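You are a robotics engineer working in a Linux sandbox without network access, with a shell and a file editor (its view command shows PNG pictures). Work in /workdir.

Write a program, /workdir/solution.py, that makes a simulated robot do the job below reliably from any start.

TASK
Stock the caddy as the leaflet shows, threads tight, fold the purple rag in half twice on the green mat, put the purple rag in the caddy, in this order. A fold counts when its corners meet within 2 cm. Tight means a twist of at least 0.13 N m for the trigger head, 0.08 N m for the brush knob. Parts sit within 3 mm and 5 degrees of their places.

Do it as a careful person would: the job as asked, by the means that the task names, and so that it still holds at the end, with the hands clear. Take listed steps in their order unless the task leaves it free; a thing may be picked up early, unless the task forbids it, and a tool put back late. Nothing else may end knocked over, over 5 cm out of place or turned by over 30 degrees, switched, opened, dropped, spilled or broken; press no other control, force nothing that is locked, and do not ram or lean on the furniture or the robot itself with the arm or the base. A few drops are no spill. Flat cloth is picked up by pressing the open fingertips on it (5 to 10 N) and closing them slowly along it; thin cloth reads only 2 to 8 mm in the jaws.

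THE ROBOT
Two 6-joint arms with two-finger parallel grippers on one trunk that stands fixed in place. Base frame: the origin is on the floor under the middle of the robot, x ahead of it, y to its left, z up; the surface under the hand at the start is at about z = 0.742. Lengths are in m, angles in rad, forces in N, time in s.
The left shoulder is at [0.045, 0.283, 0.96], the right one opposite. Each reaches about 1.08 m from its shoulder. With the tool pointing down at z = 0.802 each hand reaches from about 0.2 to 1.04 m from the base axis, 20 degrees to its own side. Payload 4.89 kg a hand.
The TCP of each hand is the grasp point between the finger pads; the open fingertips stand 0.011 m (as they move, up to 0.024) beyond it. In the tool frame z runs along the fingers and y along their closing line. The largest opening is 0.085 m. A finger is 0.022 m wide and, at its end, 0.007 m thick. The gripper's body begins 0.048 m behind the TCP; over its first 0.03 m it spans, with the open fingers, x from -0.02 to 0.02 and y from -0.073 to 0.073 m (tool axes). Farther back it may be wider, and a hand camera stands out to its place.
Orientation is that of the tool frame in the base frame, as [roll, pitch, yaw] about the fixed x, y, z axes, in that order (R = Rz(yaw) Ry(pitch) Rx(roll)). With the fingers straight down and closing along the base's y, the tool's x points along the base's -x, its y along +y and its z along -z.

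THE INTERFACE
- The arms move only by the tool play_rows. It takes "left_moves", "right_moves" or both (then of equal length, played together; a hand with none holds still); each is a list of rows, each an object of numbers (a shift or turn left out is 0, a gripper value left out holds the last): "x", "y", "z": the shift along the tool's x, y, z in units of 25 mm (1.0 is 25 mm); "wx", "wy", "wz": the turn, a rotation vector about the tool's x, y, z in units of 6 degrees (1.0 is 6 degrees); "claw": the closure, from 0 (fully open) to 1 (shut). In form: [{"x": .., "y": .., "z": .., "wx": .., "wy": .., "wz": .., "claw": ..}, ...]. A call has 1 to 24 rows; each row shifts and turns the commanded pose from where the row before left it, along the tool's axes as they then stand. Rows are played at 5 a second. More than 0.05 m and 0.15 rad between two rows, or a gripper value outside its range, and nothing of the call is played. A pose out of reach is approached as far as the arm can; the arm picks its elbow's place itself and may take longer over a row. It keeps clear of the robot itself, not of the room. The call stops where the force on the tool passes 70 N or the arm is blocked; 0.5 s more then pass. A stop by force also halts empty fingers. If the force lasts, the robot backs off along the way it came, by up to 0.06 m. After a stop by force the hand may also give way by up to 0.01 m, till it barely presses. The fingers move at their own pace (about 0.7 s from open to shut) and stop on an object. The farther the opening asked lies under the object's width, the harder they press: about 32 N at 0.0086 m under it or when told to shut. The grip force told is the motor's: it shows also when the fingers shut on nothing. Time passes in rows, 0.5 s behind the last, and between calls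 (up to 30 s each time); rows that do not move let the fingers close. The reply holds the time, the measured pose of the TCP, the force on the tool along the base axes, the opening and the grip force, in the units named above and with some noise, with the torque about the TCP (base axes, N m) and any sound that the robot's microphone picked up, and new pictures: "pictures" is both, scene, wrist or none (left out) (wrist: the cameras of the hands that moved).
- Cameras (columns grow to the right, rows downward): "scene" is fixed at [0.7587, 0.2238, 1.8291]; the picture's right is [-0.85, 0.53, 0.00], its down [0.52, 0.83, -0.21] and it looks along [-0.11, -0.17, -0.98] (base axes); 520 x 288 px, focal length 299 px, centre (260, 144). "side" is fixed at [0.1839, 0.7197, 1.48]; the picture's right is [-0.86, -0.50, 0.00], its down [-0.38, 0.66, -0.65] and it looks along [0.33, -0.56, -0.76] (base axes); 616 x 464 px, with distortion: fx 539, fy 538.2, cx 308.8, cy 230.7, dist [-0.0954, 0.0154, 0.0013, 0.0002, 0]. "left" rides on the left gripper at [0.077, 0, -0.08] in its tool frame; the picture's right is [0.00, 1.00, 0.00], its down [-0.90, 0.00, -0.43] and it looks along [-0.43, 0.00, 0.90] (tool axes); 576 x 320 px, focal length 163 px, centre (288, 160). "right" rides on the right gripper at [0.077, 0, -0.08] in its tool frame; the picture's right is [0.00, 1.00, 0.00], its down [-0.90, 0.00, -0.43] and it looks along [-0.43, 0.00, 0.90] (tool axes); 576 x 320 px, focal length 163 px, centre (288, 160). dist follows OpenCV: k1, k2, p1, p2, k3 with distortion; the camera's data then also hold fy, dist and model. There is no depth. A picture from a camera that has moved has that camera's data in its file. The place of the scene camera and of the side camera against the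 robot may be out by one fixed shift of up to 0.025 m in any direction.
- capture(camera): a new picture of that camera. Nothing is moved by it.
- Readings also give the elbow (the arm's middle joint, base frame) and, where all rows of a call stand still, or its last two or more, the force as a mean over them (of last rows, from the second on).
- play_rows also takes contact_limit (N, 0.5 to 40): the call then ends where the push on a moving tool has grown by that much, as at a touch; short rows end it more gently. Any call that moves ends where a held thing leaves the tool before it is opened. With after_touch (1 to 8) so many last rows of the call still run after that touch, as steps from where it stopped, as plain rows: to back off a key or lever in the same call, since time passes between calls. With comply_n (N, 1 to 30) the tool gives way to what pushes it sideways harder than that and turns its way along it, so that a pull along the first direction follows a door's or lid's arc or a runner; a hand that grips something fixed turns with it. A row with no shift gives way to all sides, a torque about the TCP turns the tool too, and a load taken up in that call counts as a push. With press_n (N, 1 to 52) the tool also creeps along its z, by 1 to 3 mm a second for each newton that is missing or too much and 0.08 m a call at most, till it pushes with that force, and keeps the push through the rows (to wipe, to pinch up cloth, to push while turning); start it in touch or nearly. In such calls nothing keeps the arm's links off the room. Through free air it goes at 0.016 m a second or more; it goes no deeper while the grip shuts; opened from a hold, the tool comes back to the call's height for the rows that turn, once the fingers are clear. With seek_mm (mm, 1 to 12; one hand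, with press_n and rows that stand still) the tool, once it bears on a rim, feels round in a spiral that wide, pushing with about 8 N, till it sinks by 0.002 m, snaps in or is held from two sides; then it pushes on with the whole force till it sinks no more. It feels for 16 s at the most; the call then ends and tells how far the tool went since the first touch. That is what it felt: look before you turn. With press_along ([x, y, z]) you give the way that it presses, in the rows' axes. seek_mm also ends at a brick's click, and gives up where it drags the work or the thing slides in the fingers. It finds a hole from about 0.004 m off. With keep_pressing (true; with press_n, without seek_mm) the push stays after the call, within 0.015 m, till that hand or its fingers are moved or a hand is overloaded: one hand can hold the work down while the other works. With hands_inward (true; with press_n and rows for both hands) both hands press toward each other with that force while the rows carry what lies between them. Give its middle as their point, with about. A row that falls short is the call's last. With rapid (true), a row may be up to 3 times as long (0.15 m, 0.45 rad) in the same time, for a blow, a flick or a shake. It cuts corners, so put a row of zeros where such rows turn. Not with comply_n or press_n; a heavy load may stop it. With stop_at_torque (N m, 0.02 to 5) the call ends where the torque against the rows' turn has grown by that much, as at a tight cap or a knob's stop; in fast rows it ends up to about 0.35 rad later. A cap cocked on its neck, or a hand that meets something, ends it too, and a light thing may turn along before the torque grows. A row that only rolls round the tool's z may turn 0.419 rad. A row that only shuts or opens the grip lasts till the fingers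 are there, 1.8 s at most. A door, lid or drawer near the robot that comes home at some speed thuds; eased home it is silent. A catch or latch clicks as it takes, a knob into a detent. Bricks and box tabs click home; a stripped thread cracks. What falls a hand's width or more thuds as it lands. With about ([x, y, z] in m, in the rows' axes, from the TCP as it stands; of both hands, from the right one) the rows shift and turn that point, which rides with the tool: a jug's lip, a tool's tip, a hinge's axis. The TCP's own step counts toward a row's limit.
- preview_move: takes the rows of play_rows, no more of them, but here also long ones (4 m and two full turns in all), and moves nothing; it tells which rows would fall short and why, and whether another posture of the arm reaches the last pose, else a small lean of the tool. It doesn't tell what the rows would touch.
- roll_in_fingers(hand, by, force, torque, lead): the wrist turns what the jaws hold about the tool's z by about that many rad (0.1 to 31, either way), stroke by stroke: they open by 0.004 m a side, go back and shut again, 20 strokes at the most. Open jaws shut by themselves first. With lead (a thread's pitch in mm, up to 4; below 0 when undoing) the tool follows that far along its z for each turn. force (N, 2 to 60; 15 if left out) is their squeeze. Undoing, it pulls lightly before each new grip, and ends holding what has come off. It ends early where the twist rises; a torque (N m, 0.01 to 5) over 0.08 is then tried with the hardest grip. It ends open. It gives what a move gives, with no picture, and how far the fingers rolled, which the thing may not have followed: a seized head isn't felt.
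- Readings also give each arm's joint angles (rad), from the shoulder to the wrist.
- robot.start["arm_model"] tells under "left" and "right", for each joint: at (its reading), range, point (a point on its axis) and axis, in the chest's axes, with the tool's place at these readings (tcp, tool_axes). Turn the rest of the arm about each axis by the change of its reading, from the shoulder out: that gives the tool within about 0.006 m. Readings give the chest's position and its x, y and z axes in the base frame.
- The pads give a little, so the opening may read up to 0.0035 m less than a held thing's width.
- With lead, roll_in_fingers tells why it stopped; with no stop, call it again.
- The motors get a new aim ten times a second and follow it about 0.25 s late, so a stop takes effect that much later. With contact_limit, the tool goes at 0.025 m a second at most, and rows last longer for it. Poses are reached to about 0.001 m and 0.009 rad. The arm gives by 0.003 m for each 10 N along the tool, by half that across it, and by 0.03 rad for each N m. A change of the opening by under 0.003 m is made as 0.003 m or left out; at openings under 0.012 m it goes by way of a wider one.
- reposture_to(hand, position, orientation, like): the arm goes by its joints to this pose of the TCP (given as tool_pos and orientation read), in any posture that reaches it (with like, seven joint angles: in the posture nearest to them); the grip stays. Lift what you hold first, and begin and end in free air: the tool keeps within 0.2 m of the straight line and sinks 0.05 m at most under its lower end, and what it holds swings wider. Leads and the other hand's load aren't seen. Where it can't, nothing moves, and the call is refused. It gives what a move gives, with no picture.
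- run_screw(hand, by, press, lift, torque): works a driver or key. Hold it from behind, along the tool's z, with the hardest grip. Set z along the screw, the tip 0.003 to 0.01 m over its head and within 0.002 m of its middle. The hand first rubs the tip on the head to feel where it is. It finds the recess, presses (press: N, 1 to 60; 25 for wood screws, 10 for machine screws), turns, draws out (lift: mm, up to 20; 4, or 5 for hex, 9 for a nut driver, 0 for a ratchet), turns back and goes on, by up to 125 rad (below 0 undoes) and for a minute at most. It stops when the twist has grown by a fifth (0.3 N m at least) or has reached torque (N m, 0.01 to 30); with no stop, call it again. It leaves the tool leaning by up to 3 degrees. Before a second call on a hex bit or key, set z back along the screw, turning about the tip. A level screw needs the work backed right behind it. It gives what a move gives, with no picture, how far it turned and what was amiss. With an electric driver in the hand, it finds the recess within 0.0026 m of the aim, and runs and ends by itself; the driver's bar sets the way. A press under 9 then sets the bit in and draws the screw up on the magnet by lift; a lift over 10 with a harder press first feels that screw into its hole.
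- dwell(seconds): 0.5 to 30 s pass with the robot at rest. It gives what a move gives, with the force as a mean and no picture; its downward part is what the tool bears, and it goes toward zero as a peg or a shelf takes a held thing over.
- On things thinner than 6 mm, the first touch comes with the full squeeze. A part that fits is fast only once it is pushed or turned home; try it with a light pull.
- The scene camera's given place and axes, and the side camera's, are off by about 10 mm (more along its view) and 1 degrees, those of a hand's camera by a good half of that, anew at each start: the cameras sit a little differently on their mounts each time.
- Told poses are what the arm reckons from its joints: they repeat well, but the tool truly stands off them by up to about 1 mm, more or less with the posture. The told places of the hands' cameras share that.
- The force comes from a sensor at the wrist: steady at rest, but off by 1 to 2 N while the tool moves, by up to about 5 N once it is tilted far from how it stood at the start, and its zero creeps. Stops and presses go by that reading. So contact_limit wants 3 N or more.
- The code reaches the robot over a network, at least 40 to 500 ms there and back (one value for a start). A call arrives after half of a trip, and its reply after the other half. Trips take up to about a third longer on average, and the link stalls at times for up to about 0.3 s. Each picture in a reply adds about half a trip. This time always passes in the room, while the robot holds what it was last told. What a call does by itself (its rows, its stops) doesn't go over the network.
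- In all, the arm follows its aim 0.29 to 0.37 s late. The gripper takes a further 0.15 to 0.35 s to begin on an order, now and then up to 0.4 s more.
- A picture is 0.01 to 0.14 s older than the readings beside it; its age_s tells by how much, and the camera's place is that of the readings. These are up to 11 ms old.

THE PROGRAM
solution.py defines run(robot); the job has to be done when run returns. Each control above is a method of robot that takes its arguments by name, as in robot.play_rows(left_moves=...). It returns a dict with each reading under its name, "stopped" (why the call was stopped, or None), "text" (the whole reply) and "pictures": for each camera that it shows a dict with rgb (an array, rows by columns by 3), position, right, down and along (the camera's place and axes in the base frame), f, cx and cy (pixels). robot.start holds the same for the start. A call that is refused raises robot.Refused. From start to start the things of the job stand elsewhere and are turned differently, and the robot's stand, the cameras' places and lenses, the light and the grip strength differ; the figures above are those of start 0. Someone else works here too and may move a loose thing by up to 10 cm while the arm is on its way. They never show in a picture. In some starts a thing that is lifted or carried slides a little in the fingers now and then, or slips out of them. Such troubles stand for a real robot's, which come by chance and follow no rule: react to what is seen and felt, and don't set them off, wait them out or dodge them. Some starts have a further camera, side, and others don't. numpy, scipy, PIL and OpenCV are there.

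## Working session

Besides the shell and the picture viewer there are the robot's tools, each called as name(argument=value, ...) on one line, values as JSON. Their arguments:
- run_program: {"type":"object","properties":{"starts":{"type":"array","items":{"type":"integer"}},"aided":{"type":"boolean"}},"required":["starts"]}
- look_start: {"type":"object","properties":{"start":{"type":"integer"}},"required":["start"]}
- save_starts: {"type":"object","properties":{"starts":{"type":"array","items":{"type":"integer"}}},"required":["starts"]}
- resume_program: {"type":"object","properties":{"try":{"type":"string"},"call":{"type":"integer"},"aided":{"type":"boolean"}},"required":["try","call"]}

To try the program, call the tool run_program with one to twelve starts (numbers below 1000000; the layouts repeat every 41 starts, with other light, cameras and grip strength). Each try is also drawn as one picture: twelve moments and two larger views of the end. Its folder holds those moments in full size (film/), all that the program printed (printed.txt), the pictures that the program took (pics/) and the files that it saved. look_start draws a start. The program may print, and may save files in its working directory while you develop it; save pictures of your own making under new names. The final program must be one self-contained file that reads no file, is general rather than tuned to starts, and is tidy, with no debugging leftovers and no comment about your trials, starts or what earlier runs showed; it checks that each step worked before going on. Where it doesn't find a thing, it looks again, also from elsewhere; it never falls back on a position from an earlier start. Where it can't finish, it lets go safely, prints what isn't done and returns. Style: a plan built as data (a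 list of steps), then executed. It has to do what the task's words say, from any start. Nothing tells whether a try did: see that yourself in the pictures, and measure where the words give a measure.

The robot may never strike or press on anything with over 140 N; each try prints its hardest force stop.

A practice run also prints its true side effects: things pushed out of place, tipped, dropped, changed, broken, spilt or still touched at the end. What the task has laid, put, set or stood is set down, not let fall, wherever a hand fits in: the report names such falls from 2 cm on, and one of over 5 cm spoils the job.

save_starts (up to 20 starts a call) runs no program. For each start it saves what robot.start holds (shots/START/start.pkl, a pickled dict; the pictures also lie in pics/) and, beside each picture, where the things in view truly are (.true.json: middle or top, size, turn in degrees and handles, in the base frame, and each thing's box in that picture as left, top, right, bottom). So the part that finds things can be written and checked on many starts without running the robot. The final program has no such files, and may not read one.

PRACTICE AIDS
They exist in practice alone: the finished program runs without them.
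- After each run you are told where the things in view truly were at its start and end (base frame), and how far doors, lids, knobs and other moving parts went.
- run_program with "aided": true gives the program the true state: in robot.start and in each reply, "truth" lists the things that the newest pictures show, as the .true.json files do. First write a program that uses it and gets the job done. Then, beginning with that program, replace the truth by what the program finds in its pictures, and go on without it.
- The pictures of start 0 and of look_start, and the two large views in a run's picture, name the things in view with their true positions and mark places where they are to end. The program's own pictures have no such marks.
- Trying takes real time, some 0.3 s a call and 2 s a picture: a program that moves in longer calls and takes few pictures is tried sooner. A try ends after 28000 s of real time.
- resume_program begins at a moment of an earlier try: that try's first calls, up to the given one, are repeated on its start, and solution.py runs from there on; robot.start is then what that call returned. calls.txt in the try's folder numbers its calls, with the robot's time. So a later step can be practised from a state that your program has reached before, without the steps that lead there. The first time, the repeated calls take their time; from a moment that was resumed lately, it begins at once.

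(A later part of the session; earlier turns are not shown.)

run_program(starts=[601,604,607,610,613,616,619,622,625,628,631,634])

```text
start 601: the program ran to its end; ended at 2256 s after 828 calls; force stops 0; side effects: none; picture: runs/039_start601/film.png
truly, at the start (base frame, m): square bottle middle [0.781, -0.318, 0.806], turned 151.0 degrees; dip tube middle [0.55, 0.4, 0.814], turned -90.0 degrees; seat brush middle [0.735, -0.399, 0.765], turned 94.0 degrees; roller handle middle [0.815, 0.232, 0.818], turned 16.0 degrees; lint roll middle [0.518, -0.047, 0.78], turned 4.0 degrees; roll cover middle [0.772, -0.196, 0.78], turned 163.0 degrees; trigger head middle [0.882, 0.324, 0.756], turned -18.0 degrees; brush knob middle [0.669, -0.441, 0.755], turned -174.0 degrees; purple rag middle [0.699, -0.068, 0.761], its own corners [[0.671, -0.062, 0.744], [0.636, -0.149, 0.78], [0.665, -0.175, 0.744], [0.814, -0.041, 0.744]], 37% lying open; green mat top [0.65, -0.01, 0.742], turned 90.0 degrees; caddy top [0.584, 0.233, 0.747], turned -5.0 degrees; caddy middle [0.58, 0.191, 0.766], turned 175.0 degrees; red plug middle [0.684, -0.521, 0.747], turned 90.0 degrees; red lead middle [0.569, -0.544, 0.743]; tank lid middle [0.635, 0.53, 0.756], turned -90.0 degrees; waste tank middle [0.76, 0.53, 0.79], turned -90.0 degrees
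truly, at the end (base frame, m): square bottle middle [0.637, 0.087, 0.811], turned 174.0 degrees; dip tube middle [0.637, 0.087, 0.819], turned -133.0 degrees; seat brush middle [0.566, 0.093, 0.77], turned 174.0 degrees; roller handle middle [0.501, 0.099, 0.823], turned 0.0 degrees; lint roll middle [0.501, 0.1, 0.865], turned 55.0 degrees; roll cover middle [0.501, 0.098, 0.867], turned -96.0 degrees; trigger head middle [0.655, 0.085, 0.894], turned 174.0 degrees; brush knob middle [0.566, 0.093, 0.794], turned -166.0 degrees; purple rag middle [0.611, -0.229, 0.754], its own corners [[0.564, -0.123, 0.744], [0.465, -0.246, 0.744], [0.647, -0.197, 0.744], [0.756, -0.186, 0.744]], 58% lying open; green mat top [0.65, -0.01, 0.742], turned 90.0 degrees; caddy top [0.584, 0.235, 0.747], turned -5.0 degrees; vent cap middle [0.525, 0.555, 0.753], turned -90.0 degrees; motor cover middle [0.555, 0.735, 0.794], turned -90.0 degrees; foam filter middle [0.555, 0.645, 0.751], turned -90.0 degrees; red lead middle [0.569, -0.544, 0.743]; blue lead middle [0.569, -0.636, 0.743]
put the rag in the caddy: the rag doesn't lie folded in the caddy
put the rag in the caddy: the rag no longer lies folded
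fold the rag the second time: the rag no longer lies ready
fold the rag the first time: the rag no longer lies ready
put the rag in the caddy: the rag doesn't lie folded in the caddy
put the rag in the caddy: the rag no longer lies folded
fold the rag the second time: the rag no longer lies ready
fold the rag the first time: the rag no longer lies ready
spread the rag on the mat: the rag slipped from the left hand
not done: spread the rag on the mat; fold the rag the first time; fold the rag the second time; put the rag in the caddy

start 604: the program ran to its end; ended at 1406 s after 615 calls; force stops 0; side effects: none; picture: runs/039_start604/film.png
truly, at the start (base frame, m): square bottle middle [0.574, -0.131, 0.806], turned -172.0 degrees; dip tube middle [0.5, 0.5, 0.814], turned -90.0 degrees; seat brush middle [0.528, -0.262, 0.765], turned 133.0 degrees; roller handle middle [0.674, 0.521, 0.826], turned 47.0 degrees; lint roll middle [0.526, 0.11, 0.78], turned -124.0 degrees; roll cover middle [0.476, 0.012, 0.78], turned 76.0 degrees; trigger head middle [0.825, 0.536, 0.769], turned -170.0 degrees; brush knob middle [0.66, -0.146, 0.755], turned 169.0 degrees; purple rag middle [0.66, 0.008, 0.757], its own corners [[0.622, 0.022, 0.744], [0.606, -0.079, 0.767], [0.646, -0.117, 0.744], [0.803, 0.089, 0.745]], 46% lying open; green mat top [0.6, 0.09, 0.742], turned 90.0 degrees; caddy top [0.616, 0.354, 0.747], turned 6.0 degrees; caddy middle [0.621, 0.312, 0.766], turned -174.0 degrees; waste tank middle [0.71, 0.63, 0.79], turned -90.0 degrees; tank lid middle [0.585, 0.63, 0.756], turned -90.0 degrees; brush nozzle middle [0.695, 0.715, 0.791], turned 0.0 degrees; vent cap middle [0.475, 0.655, 0.753], turned -90.0 degrees
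truly, at the end (base frame, m): square bottle middle [0.698, 0.218, 0.811], turned -85.0 degrees; dip tube middle [0.698, 0.218, 0.819], turned -113.0 degrees; seat brush middle [0.627, 0.21, 0.77], turned -175.0 degrees; roller handle middle [0.563, 0.204, 0.823], turned 22.0 degrees; lint roll middle [0.562, 0.203, 0.865], turned -104.0 degrees; roll cover middle [0.562, 0.204, 0.867], turned 95.0 degrees; trigger head middle [0.715, 0.221, 0.894], turned -170.0 degrees; brush knob middle [0.627, 0.21, 0.794], turned -110.0 degrees; purple rag middle [0.615, 0.354, 0.758], its own corners [[0.548, 0.42, 0.749], [0.55, 0.416, 0.764], [0.547, 0.427, 0.761], [0.551, 0.424, 0.755]], 25% lying open; green mat top [0.6, 0.09, 0.742], turned 90.0 degrees; caddy top [0.617, 0.353, 0.747], turned 6.0 degrees; vent cap middle [0.475, 0.655, 0.753], turned -90.0 degrees; blue lead middle [0.519, -0.536, 0.743]; yellow lead middle [0.519, -0.628, 0.743]; red lead middle [0.519, -0.444, 0.743]; foam filter middle [0.505, 0.745, 0.751], turned -90.0 degrees
put in the brush: the brush slipped from the left hand
put in the roller handle: the roller handle slipped from the left hand
the job is done

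start 607: the program ran to its end; ended at 2122 s after 811 calls; force stops 0; side effects: none; picture: runs/039_start607/film.png
truly, at the start (base frame, m): square bottle middle [0.785, -0.365, 0.806], turned -60.0 degrees; dip tube middle [0.6, 0.3, 0.814], turned -90.0 degrees; seat brush middle [0.576, -0.338, 0.765], turned 139.0 degrees; roller handle middle [0.878, 0.322, 0.818], turned 93.0 degrees; lint roll middle [0.858, -0.281, 0.78], turned 123.0 degrees; roll cover middle [0.591, -0.453, 0.78], turned -58.0 degrees; trigger head middle [0.723, 0.301, 0.784], turned -4.0 degrees; brush knob middle [0.742, -0.467, 0.755], turned -12.0 degrees; purple rag middle [0.738, -0.203, 0.757], its own corners [[0.709, -0.182, 0.744], [0.668, -0.272, 0.779], [0.688, -0.316, 0.744], [0.892, -0.154, 0.746]], 43% lying open; green mat top [0.7, -0.11, 0.742], turned 90.0 degrees; caddy top [0.692, 0.118, 0.747], turned 72.0 degrees; caddy middle [0.732, 0.105, 0.766], turned -108.0 degrees; tank lid middle [0.685, 0.43, 0.756], turned -90.0 degrees; waste tank middle [0.81, 0.43, 0.79], turned -90.0 degrees; vent cap middle [0.575, 0.455, 0.753], turned -90.0 degrees; brush nozzle middle [0.795, 0.515, 0.791], turned 0.0 degrees
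truly, at the end (base frame, m): square bottle middle [0.848, 0.136, 0.811], turned -19.0 degrees; dip tube middle [0.849, 0.135, 0.819], turned -30.0 degrees; seat brush middle [0.826, 0.068, 0.77], turned -109.0 degrees; roller handle middle [0.807, 0.006, 0.823], turned 76.0 degrees; lint roll middle [0.806, 0.006, 0.865], turned 135.0 degrees; roll cover middle [0.806, 0.005, 0.867], turned -2.0 degrees; trigger head middle [0.853, 0.153, 0.894], turned -107.0 degrees; brush knob middle [0.826, 0.068, 0.794], turned 107.0 degrees; purple rag middle [0.592, -0.202, 0.747], its own corners [[0.526, -0.338, 0.758], [0.526, -0.063, 0.761], [0.525, -0.065, 0.751], [0.526, -0.343, 0.744]], 51% lying open; green mat top [0.7, -0.11, 0.742], turned 90.0 degrees; caddy top [0.692, 0.117, 0.747], turned 72.0 degrees; motor cover middle [0.605, 0.635, 0.794], turned -90.0 degrees; vent cap middle [0.575, 0.455, 0.753], turned -90.0 degrees; foam filter middle [0.605, 0.545, 0.751], turned -90.0 degrees; red lead middle [0.619, -0.644, 0.743]; blue lead middle [0.619, -0.736, 0.743]
fold the rag the first time: the left hand didn't get hold of the rag
fold the rag the first time: the hands can't get at the rag's edge
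put the rag in the caddy: the rag doesn't lie folded in the caddy
put the rag in the caddy: the rag no longer lies folded
fold the rag the second time: the rag no longer lies ready
fold the rag the first time: the rag no longer lies ready
put the rag in the caddy: the rag doesn't lie folded in the caddy
put the rag in the caddy: the rag no longer lies folded
fold the rag the second time: the rag no longer lies ready
fold the rag the first time: the rag no longer lies ready
spread the rag on the mat: the rag doesn't lie flat
not done: fold the rag the second time; put the rag in the caddy

start 610: the program ran to its end; ended at 1653 s after 514 calls; force stops 0; side effects: none; picture: runs/039_start610/film.png
truly, at the start (base frame, m): square bottle middle [0.593, -0.173, 0.806], turned -34.0 degrees; dip tube middle [0.55, 0.4, 0.814], turned -90.0 degrees; seat brush middle [0.558, -0.017, 0.765], turned -36.0 degrees; roller handle middle [0.762, 0.437, 0.818], turned 22.0 degrees; lint roll middle [0.724, -0.348, 0.78], turned 5.0 degrees; roll cover middle [0.578, -0.363, 0.78], turned 136.0 degrees; trigger head middle [0.647, 0.485, 0.761], turned -10.0 degrees; brush knob middle [0.667, -0.396, 0.755], turned 49.0 degrees; purple rag middle [0.691, -0.102, 0.757], its own corners [[0.661, -0.09, 0.744], [0.586, -0.149, 0.753], [0.659, -0.212, 0.744], [0.815, -0.095, 0.744]], 40% lying open; green mat top [0.65, -0.01, 0.742], turned 90.0 degrees; caddy top [0.726, 0.207, 0.747], turned -73.0 degrees; caddy middle [0.686, 0.195, 0.766], turned 107.0 degrees; red lead middle [0.569, -0.544, 0.743]; red plug middle [0.684, -0.521, 0.747], turned 90.0 degrees; red plug middle [0.684, -0.567, 0.747], turned 90.0 degrees
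truly, at the end (base frame, m): square bottle middle [0.49, -0.128, 0.778], turned -165.0 degrees; dip tube middle [0.55, 0.4, 0.814], turned -90.0 degrees; seat brush middle [0.557, -0.016, 0.765], turned -36.0 degrees; roller handle middle [0.762, 0.437, 0.818], turned 22.0 degrees; lint roll middle [0.724, -0.348, 0.78], turned 5.0 degrees; roll cover middle [0.578, -0.363, 0.78], turned 136.0 degrees; trigger head middle [0.647, 0.485, 0.761], turned -10.0 degrees; brush knob middle [0.667, -0.396, 0.755], turned 49.0 degrees; purple rag middle [0.579, -0.123, 0.757], its own corners [[0.574, -0.15, 0.747], [0.533, -0.151, 0.778], [0.482, -0.158, 0.744], [0.721, -0.028, 0.747]], 35% lying open; green mat top [0.65, -0.01, 0.742], turned 90.0 degrees; caddy top [0.726, 0.204, 0.747], turned -73.0 degrees; vent cap middle [0.525, 0.555, 0.753], turned -90.0 degrees; motor cover middle [0.555, 0.735, 0.794], turned -90.0 degrees; foam filter middle [0.555, 0.645, 0.751], turned -90.0 degrees; red lead middle [0.569, -0.544, 0.743]; blue lead middle [0.569, -0.636, 0.743]
put in the bottle: the bottle doesn't go into its place
put in the bottle: the bottle doesn't go into its place
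put in the bottle: the bottle doesn't go into its place
put in the bottle: the bottle doesn't go into its place
put in the bottle: the bottle doesn't go into its place
put in the bottle: the bottle doesn't go into its place
not done: put in the bottle; put in the dip tube; screw on the trigger head; put in the brush; screw on the brush knob; put in the roller handle; put in the lint roll; put in the roll cover; spread the rag on the mat; fold the rag the first time; fold the rag the second time; put the rag in the caddy

start 613: the program ran to its end; ended at 2532 s after 1249 calls; force stops 0; side effects: none; picture: runs/039_start613/film.png
truly, at the start (base frame, m): square bottle middle [0.694, -0.215, 0.806], turned -63.0 degrees; dip tube middle [0.5, 0.4, 0.814], turned -90.0 degrees; seat brush middle [0.697, -0.381, 0.765], turned 161.0 degrees; roller handle middle [0.628, 0.089, 0.818], turned 69.0 degrees; lint roll middle [0.521, -0.193, 0.78], turned -94.0 degrees; roll cover middle [0.441, -0.198, 0.78], turned -110.0 degrees; trigger head middle [0.62, 0.428, 0.775], turned 101.0 degrees; brush knob middle [0.636, -0.301, 0.755], turned -107.0 degrees; purple rag middle [0.663, -0.058, 0.758], its own corners [[0.627, -0.041, 0.744], [0.608, -0.135, 0.775], [0.635, -0.177, 0.744], [0.787, -0.018, 0.744]], 42% lying open; green mat top [0.6, -0.01, 0.742], turned 90.0 degrees; caddy top [0.543, 0.235, 0.747], turned 90.0 degrees; red plug middle [0.634, -0.521, 0.747], turned 90.0 degrees; torch middle [0.824, -0.55, 0.883], turned -90.0 degrees; caddy middle [0.585, 0.235, 0.766], turned -90.0 degrees; red plug middle [0.634, -0.567, 0.747], turned 90.0 degrees; red lead middle [0.519, -0.544, 0.743]
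truly, at the end (base frame, m): square bottle middle [0.675, 0.285, 0.811], turned -2.0 degrees; dip tube middle [0.675, 0.285, 0.819], turned -95.0 degrees; seat brush middle [0.672, 0.215, 0.77], turned -93.0 degrees; roller handle middle [0.628, 0.089, 0.818], turned 70.0 degrees; lint roll middle [0.521, -0.193, 0.78], turned -94.0 degrees; roll cover middle [0.441, -0.198, 0.78], turned -110.0 degrees; trigger head middle [0.674, 0.303, 0.894], turned -86.0 degrees; brush knob middle [0.672, 0.215, 0.794], turned -98.0 degrees; purple rag middle [0.663, -0.058, 0.758], its own corners [[0.627, -0.041, 0.744], [0.608, -0.135, 0.775], [0.635, -0.177, 0.744], [0.787, -0.018, 0.744]], 42% lying open; green mat top [0.6, -0.01, 0.742], turned 90.0 degrees; caddy top [0.529, 0.225, 0.747], turned 88.0 degrees; vent cap middle [0.475, 0.555, 0.753], turned -90.0 degrees; motor cover middle [0.505, 0.735, 0.794], turned -90.0 degrees; foam filter middle [0.505, 0.645, 0.751], turned -90.0 degrees; red lead middle [0.519, -0.544, 0.743]; blue lead middle [0.519, -0.636, 0.743]
put in the brush: the brush isn't at its place
put in the brush: the brush isn't at its place
put in the brush: the brush isn't at its place
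screw on the brush knob: the brush knob doesn't get tight
not done: put in the roller handle; put in the lint roll; put in the roll cover; spread the rag on the mat; fold the rag the first time; fold the rag the second time; put the rag in the caddy

start 616: the program ran to its end; ended at 2169 s after 698 calls; force stops 0; side effects: none; picture: runs/039_start616/film.png
truly, at the start (base frame, m): square bottle middle [0.565, -0.099, 0.806], turned 4.0 degrees; dip tube middle [0.55, 0.4, 0.814], turned -90.0 degrees; seat brush middle [0.565, -0.409, 0.765], turned 138.0 degrees; roller handle middle [0.838, 0.432, 0.818], turned -113.0 degrees; lint roll middle [0.511, -0.244, 0.78], turned 77.0 degrees; roll cover middle [0.771, -0.198, 0.78], turned -177.0 degrees; trigger head middle [0.685, 0.471, 0.756], turned 161.0 degrees; brush knob middle [0.708, -0.225, 0.755], turned -111.0 degrees; purple rag middle [0.699, -0.068, 0.761], its own corners [[0.671, -0.062, 0.744], [0.636, -0.149, 0.78], [0.665, -0.175, 0.744], [0.814, -0.041, 0.744]], 37% lying open; green mat top [0.65, -0.01, 0.742], turned 90.0 degrees; caddy top [0.714, 0.222, 0.747], turned -69.0 degrees; caddy middle [0.675, 0.207, 0.766], turned 111.0 degrees; tank lid middle [0.635, 0.53, 0.756], turned -90.0 degrees; waste tank middle [0.76, 0.53, 0.79], turned -90.0 degrees; vent cap middle [0.525, 0.555, 0.753], turned -90.0 degrees
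truly, at the end (base frame, m): square bottle middle [0.533, 0.169, 0.811], turned 4.0 degrees; dip tube middle [0.533, 0.169, 0.819], turned -109.0 degrees; seat brush middle [0.528, 0.24, 0.77], turned 94.0 degrees; roller handle middle [0.523, 0.305, 0.823], turned -153.0 degrees; lint roll middle [0.523, 0.305, 0.865], turned 97.0 degrees; roll cover middle [0.523, 0.306, 0.867], turned -140.0 degrees; trigger head middle [0.535, 0.152, 0.894], turned 95.0 degrees; brush knob middle [0.528, 0.24, 0.794], turned 170.0 degrees; purple rag middle [0.676, 0.24, 0.762], its own corners [[0.727, 0.167, 0.755], [0.733, 0.166, 0.76], [0.738, 0.174, 0.766], [0.726, 0.173, 0.75]], 23% lying open; green mat top [0.65, -0.01, 0.742], turned 90.0 degrees; caddy top [0.671, 0.246, 0.747], turned -86.0 degrees; vent cap middle [0.525, 0.555, 0.753], turned -90.0 degrees; motor cover middle [0.555, 0.735, 0.794], turned -90.0 degrees; foam filter middle [0.555, 0.645, 0.751], turned -90.0 degrees; red lead middle [0.569, -0.544, 0.743]; blue lead middle [0.569, -0.636, 0.743]
truly, parts that move: light switch rocker turns from -7 (shut) to 7 (open) degrees: 7 at the start, 7 to 7 on the way, 7 at the end
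put the rag in the caddy: the rag doesn't lie folded in the caddy
put the rag in the caddy: the rag doesn't lie folded in the caddy
put the rag in the caddy: the rag no longer lies folded
fold the rag the second time: the rag no longer lies ready
fold the rag the first time: the rag no longer lies ready
spread the rag on the mat: the rag doesn't lie flat
the job is done

start 619: the program ran to its end; ended at 2220 s after 945 calls; force stops 0; side effects: none; picture: runs/039_start619/film.png
truly, at the start (base frame, m): square bottle middle [0.624, -0.318, 0.806], turned -57.0 degrees; dip tube middle [0.55, 0.35, 0.814], turned -90.0 degrees; seat brush middle [0.713, -0.275, 0.765], turned -30.0 degrees; roller handle middle [0.789, 0.198, 0.818], turned 15.0 degrees; lint roll middle [0.533, -0.109, 0.78], turned -138.0 degrees; roll cover middle [0.529, -0.363, 0.78], turned -91.0 degrees; trigger head middle [0.623, 0.411, 0.755], turned 21.0 degrees; brush knob middle [0.476, -0.437, 0.755], turned -13.0 degrees; purple rag middle [0.699, -0.118, 0.761], its own corners [[0.671, -0.112, 0.744], [0.636, -0.199, 0.78], [0.665, -0.225, 0.744], [0.814, -0.091, 0.744]], 37% lying open; green mat top [0.65, -0.06, 0.742], turned 90.0 degrees; caddy top [0.609, 0.105, 0.747], turned 172.0 degrees; caddy middle [0.615, 0.147, 0.766], turned -8.0 degrees; red plug middle [0.684, -0.571, 0.747], turned 90.0 degrees; red lead middle [0.569, -0.594, 0.743]; torch middle [0.874, -0.6, 0.883], turned -90.0 degrees; red plug middle [0.684, -0.617, 0.747], turned 90.0 degrees
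truly, at the end (base frame, m): square bottle middle [0.563, 0.256, 0.811], turned -8.0 degrees; dip tube middle [0.563, 0.256, 0.819], turned -9.0 degrees; seat brush middle [0.634, 0.247, 0.77], turned 171.0 degrees; roller handle middle [0.699, 0.237, 0.823], turned 13.0 degrees; lint roll middle [0.699, 0.237, 0.865], turned -119.0 degrees; roll cover middle [0.699, 0.237, 0.867], turned -23.0 degrees; trigger head middle [0.546, 0.257, 0.894], turned -2.0 degrees; brush knob middle [0.634, 0.247, 0.794], turned 114.0 degrees; purple rag middle [0.663, -0.241, 0.744], its own corners [[0.8, -0.387, 0.755], [0.527, -0.39, 0.744], [0.526, -0.093, 0.744], [0.8, -0.096, 0.753]], 100% lying open; green mat top [0.65, -0.06, 0.742], turned 90.0 degrees; caddy top [0.609, 0.105, 0.747], turned 172.0 degrees; vent cap middle [0.525, 0.505, 0.753], turned -90.0 degrees; motor cover middle [0.555, 0.685, 0.794], turned -90.0 degrees; foam filter middle [0.555, 0.595, 0.751], turned -90.0 degrees; red lead middle [0.569, -0.594, 0.743]; blue lead middle [0.569, -0.686, 0.743]
truly, parts that move: light switch rocker turns from -7 (shut) to 7 (open) degrees: 7 at the start, 7 to 7 on the way, 7 at the end
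screw on the trigger head: an arm was stopped on its way (it fell short)
screw on the brush knob: an arm was stopped on its way (it fell short)
screw on the brush knob: an arm was stopped on its way (it fell short)
screw on the brush knob: an arm was stopped on its way (it fell short)
put in the lint roll: the lint roll slipped from the left hand
put the rag in the caddy: the rag doesn't lie folded in the caddy
put the rag in the caddy: the rag no longer lies folded
fold the rag the second time: the rag no longer lies ready
fold the rag the first time: the rag no longer lies ready
spread the rag on the mat: the rag doesn't lie flat
not done: fold the rag the first time; fold the rag the second time; put the rag in the caddy

start 622: the program ran to its end; ended at 1469 s after 492 calls; force stops 0; side effects: none; picture: runs/039_start622/film.png
truly, at the start (base frame, m): square bottle middle [0.589, -0.296, 0.806], turned 65.0 degrees; dip tube middle [0.5, 0.4, 0.814], turned -90.0 degrees; seat brush middle [0.481, -0.177, 0.765], turned -122.0 degrees; roller handle middle [0.642, 0.066, 0.818], turned 60.0 degrees; lint roll middle [0.477, -0.26, 0.78], turned -13.0 degrees; roll cover middle [0.445, -0.356, 0.78], turned -178.0 degrees; trigger head middle [0.83, 0.358, 0.755], turned -89.0 degrees; brush knob middle [0.577, -0.433, 0.755], turned -49.0 degrees; purple rag middle [0.663, -0.081, 0.76], its own corners [[0.627, -0.069, 0.744], [0.587, -0.153, 0.78], [0.677, -0.129, 0.824], [0.786, -0.05, 0.744]], 38% lying open; green mat top [0.6, -0.01, 0.742], turned 90.0 degrees; caddy top [0.543, 0.235, 0.747], turned 90.0 degrees; caddy middle [0.585, 0.235, 0.766], turned -90.0 degrees; red plug middle [0.634, -0.521, 0.747], turned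 90.0 degrees; red lead middle [0.519, -0.544, 0.743]
truly, at the end (base frame, m): square bottle middle [0.685, 0.301, 0.811], turned 88.0 degrees; dip tube middle [0.685, 0.3, 0.819], turned -105.0 degrees; seat brush middle [0.685, 0.229, 0.77], turned -91.0 degrees; roller handle middle [0.685, 0.164, 0.823], turned 67.0 degrees; lint roll middle [0.685, 0.164, 0.865], turned 27.0 degrees; roll cover middle [0.685, 0.164, 0.867], turned -159.0 degrees; trigger head middle [0.686, 0.318, 0.894], turned -91.0 degrees; brush knob middle [0.685, 0.229, 0.794], turned 23.0 degrees; purple rag middle [0.545, 0.237, 0.76], its own corners [[0.485, 0.308, 0.755], [0.481, 0.309, 0.761], [0.48, 0.299, 0.765], [0.487, 0.307, 0.751]], 25% lying open; green mat top [0.6, -0.01, 0.742], turned 90.0 degrees; caddy top [0.542, 0.235, 0.747], turned 90.0 degrees; vent cap middle [0.475, 0.555, 0.753], turned -90.0 degrees; motor cover middle [0.505, 0.735, 0.794], turned -90.0 degrees; foam filter middle [0.505, 0.645, 0.751], turned -90.0 degrees; red lead middle [0.519, -0.544, 0.743]; blue lead middle [0.519, -0.636, 0.743]
the job is done

start 625: the program ran to its end; ended at 1652 s after 611 calls; force stops 0; side effects: none; picture: runs/039_start625/film.png
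truly, at the start (base frame, m): square bottle middle [0.732, -0.267, 0.806], turned 163.0 degrees; dip tube middle [0.5, 0.5, 0.814], turned -90.0 degrees; seat brush middle [0.501, -0.12, 0.765], turned 134.0 degrees; roller handle middle [0.76, 0.496, 0.818], turned -56.0 degrees; lint roll middle [0.449, -0.218, 0.78], turned 112.0 degrees; roll cover middle [0.593, -0.214, 0.78], turned -177.0 degrees; trigger head middle [0.609, 0.563, 0.756], turned 25.0 degrees; brush knob middle [0.723, -0.086, 0.755], turned -167.0 degrees; purple rag middle [0.62, 0.074, 0.759], its own corners [[0.587, 0.085, 0.744], [0.543, 0.007, 0.783], [0.607, -0.053, 0.744], [0.756, 0.127, 0.744]], 40% lying open; green mat top [0.6, 0.09, 0.742], turned 90.0 degrees; caddy top [0.543, 0.335, 0.747], turned 90.0 degrees; torch middle [0.824, -0.45, 0.883], turned -90.0 degrees; red plug middle [0.634, -0.421, 0.747], turned 90.0 degrees; red plug middle [0.634, -0.467, 0.747], turned 90.0 degrees; caddy middle [0.585, 0.335, 0.766], turned -90.0 degrees; red lead middle [0.519, -0.444, 0.743]
truly, at the end (base frame, m): square bottle middle [0.685, 0.401, 0.811], turned 178.0 degrees; dip tube middle [0.685, 0.401, 0.819], turned -107.0 degrees; seat brush middle [0.685, 0.33, 0.77], turned -91.0 degrees; roller handle middle [0.685, 0.265, 0.823], turned -69.0 degrees; lint roll middle [0.685, 0.266, 0.865], turned 158.0 degrees; roll cover middle [0.685, 0.266, 0.867], turned -126.0 degrees; trigger head middle [0.684, 0.418, 0.894], turned -86.0 degrees; brush knob middle [0.685, 0.33, 0.794], turned -57.0 degrees; purple rag middle [0.541, 0.342, 0.758], its own corners [[0.481, 0.417, 0.749], [0.488, 0.407, 0.766], [0.48, 0.418, 0.763], [0.482, 0.419, 0.754]], 25% lying open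; green mat top [0.6, 0.09, 0.742], turned 90.0 degrees; caddy top [0.542, 0.335, 0.747], turned 90.0 degrees; vent cap middle [0.475, 0.655, 0.753], turned -90.0 degrees; blue lead middle [0.519, -0.536, 0.743]; yellow lead middle [0.519, -0.628, 0.743]; red lead middle [0.519, -0.444, 0.743]; tank lid middle [0.585, 0.63, 0.756], turned -90.0 degrees
the job is done

start 628: the program ran to its end; ended at 1368 s after 650 calls; force stops 0; side effects: none; picture: runs/039_start628/film.png
truly, at the start (base frame, m): square bottle middle [0.653, -0.154, 0.806], turned 74.0 degrees; dip tube middle [0.45, 0.45, 0.814], turned -90.0 degrees; seat brush middle [0.542, -0.276, 0.765], turned 25.0 degrees; roller handle middle [0.637, 0.2, 0.818], turned -11.0 degrees; lint roll middle [0.405, -0.098, 0.78], turned -6.0 degrees; roll cover middle [0.679, -0.339, 0.78], turned -125.0 degrees; trigger head middle [0.648, 0.312, 0.775], turned -67.0 degrees; brush knob middle [0.615, -0.275, 0.755], turned 101.0 degrees; purple rag middle [0.599, -0.018, 0.761], its own corners [[0.571, -0.012, 0.744], [0.536, -0.099, 0.78], [0.565, -0.125, 0.744], [0.714, 0.009, 0.744]], 37% lying open; green mat top [0.55, 0.04, 0.742], turned 90.0 degrees; caddy top [0.477, 0.291, 0.747], turned 6.0 degrees; caddy middle [0.481, 0.249, 0.766], turned -174.0 degrees; chair kit leaflet middle [0.9, 0.171, 0.873], turned -97.0 degrees; waste tank middle [0.66, 0.58, 0.79], turned -90.0 degrees; tank lid middle [0.535, 0.58, 0.756], turned -90.0 degrees; red plug middle [0.584, -0.471, 0.747], turned 90.0 degrees
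truly, at the end (base frame, m): square bottle middle [0.558, 0.155, 0.811], turned 94.0 degrees; dip tube middle [0.557, 0.155, 0.819], turned -119.0 degrees; seat brush middle [0.487, 0.148, 0.77], turned 5.0 degrees; roller handle middle [0.422, 0.141, 0.823], turned -72.0 degrees; lint roll middle [0.423, 0.142, 0.865], turned 21.0 degrees; roll cover middle [0.423, 0.142, 0.867], turned -49.0 degrees; trigger head middle [0.575, 0.157, 0.894], turned -173.0 degrees; brush knob middle [0.487, 0.148, 0.794], turned 167.0 degrees; purple rag middle [0.475, 0.297, 0.759], its own corners [[0.411, 0.366, 0.749], [0.414, 0.358, 0.765], [0.412, 0.366, 0.763], [0.415, 0.369, 0.753]], 24% lying open; green mat top [0.55, 0.04, 0.742], turned 90.0 degrees; caddy top [0.477, 0.291, 0.747], turned 6.0 degrees; vent cap middle [0.425, 0.605, 0.753], turned -90.0 degrees; blue lead middle [0.469, -0.586, 0.743]; red lead middle [0.469, -0.494, 0.743]; foam filter middle [0.455, 0.695, 0.751], turned -90.0 degrees; yellow lead middle [0.469, -0.678, 0.743]
truly, parts that move: light switch rocker turns from -7 (shut) to 7 (open) degrees: 7 at the start, 7 to 7 on the way, 7 at the end
the job is done

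start 631: the program ran to its end; ended at 1580 s after 535 calls; force stops 0; side effects: none; picture: runs/039_start631/film.png
truly, at the start (base frame, m): square bottle middle [0.628, -0.122, 0.806], turned -9.0 degrees; dip tube middle [0.65, 0.35, 0.814], turned -90.0 degrees; seat brush middle [0.604, -0.201, 0.765], turned -106.0 degrees; roller handle middle [0.945, 0.038, 0.818], turned 55.0 degrees; lint roll middle [0.814, -0.346, 0.78], turned -13.0 degrees; roll cover middle [0.655, -0.286, 0.78], turned 77.0 degrees; trigger head middle [0.941, 0.275, 0.775], turned 122.0 degrees; brush knob middle [0.863, -0.411, 0.755], turned -161.0 degrees; purple rag middle [0.807, -0.129, 0.758], its own corners [[0.774, -0.117, 0.744], [0.744, -0.207, 0.782], [0.772, -0.243, 0.744], [0.927, -0.079, 0.744]], 41% lying open; green mat top [0.75, -0.06, 0.742], turned 90.0 degrees; caddy top [0.693, 0.185, 0.747], turned 90.0 degrees; caddy middle [0.735, 0.185, 0.766], turned -90.0 degrees; vent cap middle [0.625, 0.505, 0.753], turned -90.0 degrees; tank lid middle [0.735, 0.48, 0.756], turned -90.0 degrees
truly, at the end (base frame, m): square bottle middle [0.836, 0.251, 0.811], turned 0.0 degrees; dip tube middle [0.837, 0.252, 0.819], turned -24.0 degrees; seat brush middle [0.836, 0.181, 0.77], turned 89.0 degrees; roller handle middle [0.836, 0.116, 0.823], turned 64.0 degrees; lint roll middle [0.836, 0.116, 0.865], turned 14.0 degrees; roll cover middle [0.836, 0.116, 0.867], turned 90.0 degrees; trigger head middle [0.835, 0.269, 0.894], turned -85.0 degrees; brush knob middle [0.836, 0.181, 0.794], turned -171.0 degrees; purple rag middle [0.692, 0.19, 0.758], its own corners [[0.635, 0.266, 0.749], [0.637, 0.254, 0.764], [0.637, 0.267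, 0.762], [0.636, 0.266, 0.753]], 25% lying open; green mat top [0.75, -0.06, 0.742], turned 90.0 degrees; caddy top [0.693, 0.185, 0.747], turned 90.0 degrees; vent cap middle [0.625, 0.505, 0.753], turned -90.0 degrees; motor cover middle [0.655, 0.685, 0.794], turned -90.0 degrees; foam filter middle [0.655, 0.595, 0.751], turned -90.0 degrees; red lead middle [0.669, -0.594, 0.743]
truly, parts that move: light switch rocker turns from -7 (shut) to 7 (open) degrees: 7 at the start, 7 to 7 on the way, 7 at the end
put in the dip tube: the dip tube slipped from the left hand
fold the rag the first time: the rag slipped from the right hand
the job is done

start 634: the program ran to its end; ended at 1273 s after 478 calls; force stops 0; side effects: none; picture: runs/039_start634/film.png
truly, at the start (base frame, m): square bottle middle [0.703, -0.358, 0.806], turned -12.0 degrees; dip tube middle [0.65, 0.4, 0.814], turned -90.0 degrees; seat brush middle [0.816, -0.356, 0.765], turned 85.0 degrees; roller handle middle [0.868, 0.263, 0.818], turned -178.0 degrees; lint roll middle [0.661, -0.135, 0.78], turned 178.0 degrees; roll cover middle [0.74, -0.244, 0.78], turned -16.0 degrees; trigger head middle [0.89, 0.07, 0.775], turned 5.0 degrees; brush knob middle [0.634, -0.021, 0.755], turned -13.0 degrees; purple rag middle [0.799, -0.068, 0.761], its own corners [[0.771, -0.062, 0.744], [0.736, -0.149, 0.78], [0.765, -0.175, 0.744], [0.914, -0.041, 0.744]], 37% lying open; green mat top [0.75, -0.01, 0.742], turned 90.0 degrees; caddy top [0.724, 0.254, 0.747], turned -4.0 degrees; caddy middle [0.721, 0.212, 0.766], turned 176.0 degrees; red lead middle [0.669, -0.544, 0.743]; red plug middle [0.784, -0.521, 0.747], turned 90.0 degrees; vent cap middle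 [0.625, 0.555, 0.753], turned -90.0 degrees
truly, at the end (base frame, m): square bottle middle [0.778, 0.108, 0.811], turned -6.0 degrees; dip tube middle [0.778, 0.109, 0.819], turned -98.0 degrees; seat brush middle [0.707, 0.114, 0.77], turned 175.0 degrees; roller handle middle [0.643, 0.119, 0.823], turned 166.0 degrees; lint roll middle [0.643, 0.119, 0.865], turned -171.0 degrees; roll cover middle [0.644, 0.12, 0.867], turned 29.0 degrees; trigger head middle [0.796, 0.108, 0.894], turned 178.0 degrees; brush knob middle [0.707, 0.114, 0.794], turned 27.0 degrees; purple rag middle [0.723, 0.256, 0.76], its own corners [[0.673, 0.332, 0.749], [0.669, 0.325, 0.766], [0.672, 0.34, 0.763], [0.672, 0.334, 0.755]], 24% lying open; green mat top [0.75, -0.01, 0.742], turned 90.0 degrees; caddy top [0.723, 0.256, 0.747], turned -4.0 degrees; vent cap middle [0.625, 0.555, 0.753], turned -90.0 degrees; motor cover middle [0.655, 0.735, 0.794], turned -90.0 degrees; foam filter middle [0.655, 0.645, 0.751], turned -90.0 degrees; red lead middle [0.669, -0.544, 0.743]; blue lead middle [0.669, -0.636, 0.743]
truly, parts that move: light switch rocker turns from -7 (shut) to 7 (open) degrees: 7 at the start, 7 to 7 on the way, 7 at the end
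the job is done
```

```bash
cd /workdir && export OMP_NUM_THREADS=1 OPENBLAS_NUM_THREADS=1 && ls runs/039_start601 && cat tools/rv.py | head -40; for s in 601 607 616 619 610 613; do ls runs/039_start$s/pics/*.png | wc -l; done; cat runs/039_start601/pics/$(ls runs/039_start601/pics | grep json | tail -1); grep -n "def see_caddy" -A22 src/50_bench.py; grep -n "def rag_outline" -A28 src/65_rag.py
```

```text
calls.txt
film
film.png
pics
printed.txt
solution.py
exec(open('tools/load.py').read())
def trace(*a): pass
KINDS={k.name:k for k in (caddy,rack,*PARTS)}
NAMES={'bottle':'square bottle','brush':'seat brush'}
def rlog(run,which=None):
    """views of a dev run; each with .load .things .truth; mounts = last ones"""
    run=run if run.startswith('runs/') else 'runs/'+run
    d=pickle.load(open(f'{run}/log.pkl','rb')); r=Rb(); r.start=d['start']; b=Body(r); out={}
    for e in d['items']: getattr(b,e['side']).mount=Pose(*e['mount'])
    for i,e in enumerate(d['items']):
        if which is not None and not (which(i,e) if callable(which) else i in which or i<2): continue
        b.readings.update(e['readings']); pic=e['pic']; pic['rgb']=cv2.imdecode(pic['jpg'],1)
        v=View(pic,getattr(b,e['side'])); v.rgb=pic['rgb']; v.truth=e['truth']; v.n=i; v.item=e; v.opening=v.arm.opening
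        v.load=e['load'] and Sighting(KINDS[e['load'][0]].shape,v.tool@Pose(*e['load'][1:]))
        v.things={KINDS[k]:Sighting(KINDS[k].shape,Pose(*p)) for k,p in e['things'].items()}; v.mat=e['mat'] and Pose(*e['mat']); out[i]=v
    b.clutter=d.get('clutter'); return b,out
def truepose(v):
    n=v.item['load'][0]; t=v.truth[NAMES.get(n,n)]; return Sighting(v.load.shape,v.load.pose.shifted(t['centre']-v.load.middle))
def label(im,text): cv2.putText(im,text,(3,12),0,.45,(255,255,255)); return im
if __name__=='__main__':
    # rv.py cols mode run:i,j ...   mode: load | true | all | raw | lab
    cols,mode=int(sys.argv[1]),sys.argv[2]; ims=[]
    for a in sys.argv[3:]:
        run,ids=a.split(':'); ids=[int(i) for i in ids.split(',')]; b,V=rlog(run,ids)
        for i in ids:
            v=V[i]
            if mode in('load','true'): ims.append(label(overlay(v,[truepose(v) if mode=='true' else v.load],v.tool([0,0,0.025]),(75,85),2.2),a.split(':')[0]+' %d'%i))
            else: ims.append(label(overlay(v,list(v.things.values()) if mode=='all' else [],None,(288,160),1.3 if cols<3 else 0.9,mode=='lab'),run+' %d'%i))
    save(ims,cols)
213
198
175
209
94
129
{"position": [0.6285, -0.3505, 1.1118], "right": [0.0001, 1.0, 0.006], "down": [0.9027, -0.0026, 0.4303], "along": [0.4303, 0.0054, -0.9027], "f": 162.8, "cx": 288.0, "cy": 160.0, "age_s": 0.031}143:    def see_caddy(self, point):
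144-        """Find the caddy afresh in pictures from round a point of it; gives the pictures."""
145-        views = self.look_round(self.handiest(point), point)
146-        box = self.recognise(views, caddy)
147-        if box.merit > LIKELY:
148-            self.note(caddy, box)
149-        return views
150-
151-    def is_seated(self, kind, place):
152-        """Look at the caddy from close by, and tell whether this part sits at its place in it."""
153-        views = self.see_caddy(self.things[caddy].pose(place.p))
154-        wanted = self.things[caddy].pose @ place
155-        found = refine(views, kind, wanted, self.others(kind), play=IN_SEAT)
156-        self.things[kind] = found
157-        return max(found.merit, found.score - 0.06) > LIKELY and kind.gap(found.pose, wanted) < 0.0055
158-
159-
160-class Survey:
161-    """The first step: find the mat and all that stands on and round it."""
162-
163-    def __str__(self):
164-        return "look over the bench"
165-
88:def rag_outline(bench, views, height):
89-    """The outline of the largest purple patch, taken to lie at this height over the table; None if there is none."""
90-    plan = bench.mat(plan_grid(*[np.arange(low - 0.12, high, 0.002) for low, high in BENCH.T], height))
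91-    for view, thing in itertools.product(views, bench.others()):
92-        view.labels[view.silhouette(thing.shape, thing.pose, 2) & ~view.mask("purple")] = UNSEEN
93-    mask = mostly(views, plan, lambda view: view.mask("purple")).astype(np.uint8)
94-    for operation in (cv2.MORPH_CLOSE, cv2.MORPH_OPEN):
95-        mask = cv2.morphologyEx(mask, operation, np.ones((3, 3)))
96-    contours = cv2.findContours(mask, cv2.RETR_EXTERNAL, cv2.CHAIN_APPROX_NONE)[0]
97-    outline = max((Outline(plan[contour[:, 0, 1], contour[:, 0, 0]], views) for contour in contours), key=lambda it: it.area, default=None)
98-    return outline if outline and outline.area > 0.005 else None
99-
100-
101-def look_at_rag(bench, layers=1):
102-    """The rag's outline, seen by both hands from right above it; if it isn't there, the whole bench is searched."""
103-    for attempt in range(5):
104-        if bench.rag:
105-            middle, goals = bench.rag.middle, {}
106-            for arm, aside in zip(bench.body.arms, (0.13, -0.13)):
107-                goals[arm] = arm.kin.pulled_in(Pose(middle + LEFT * aside + UP * 0.29, fingers_down()), 0.015)
108-            bench.body.travel(goals)
109-            bench.rag = rag_outline(bench, [arm.look() for arm in bench.body.arms], LAYER * max(1, 0.7 * layers))
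110-            trace("rag", bench.rag)  #D
111-            if bench.rag and norm(bench.rag.middle - middle) < 0.05:
112-                return bench.rag
113-        if not bench.rag:
114-            bench.rag = rag_outline(bench, bench.tour(-0.025 * (attempt % 3)), LAYER)
115-    raise Trouble("the rag is not to be found")
```

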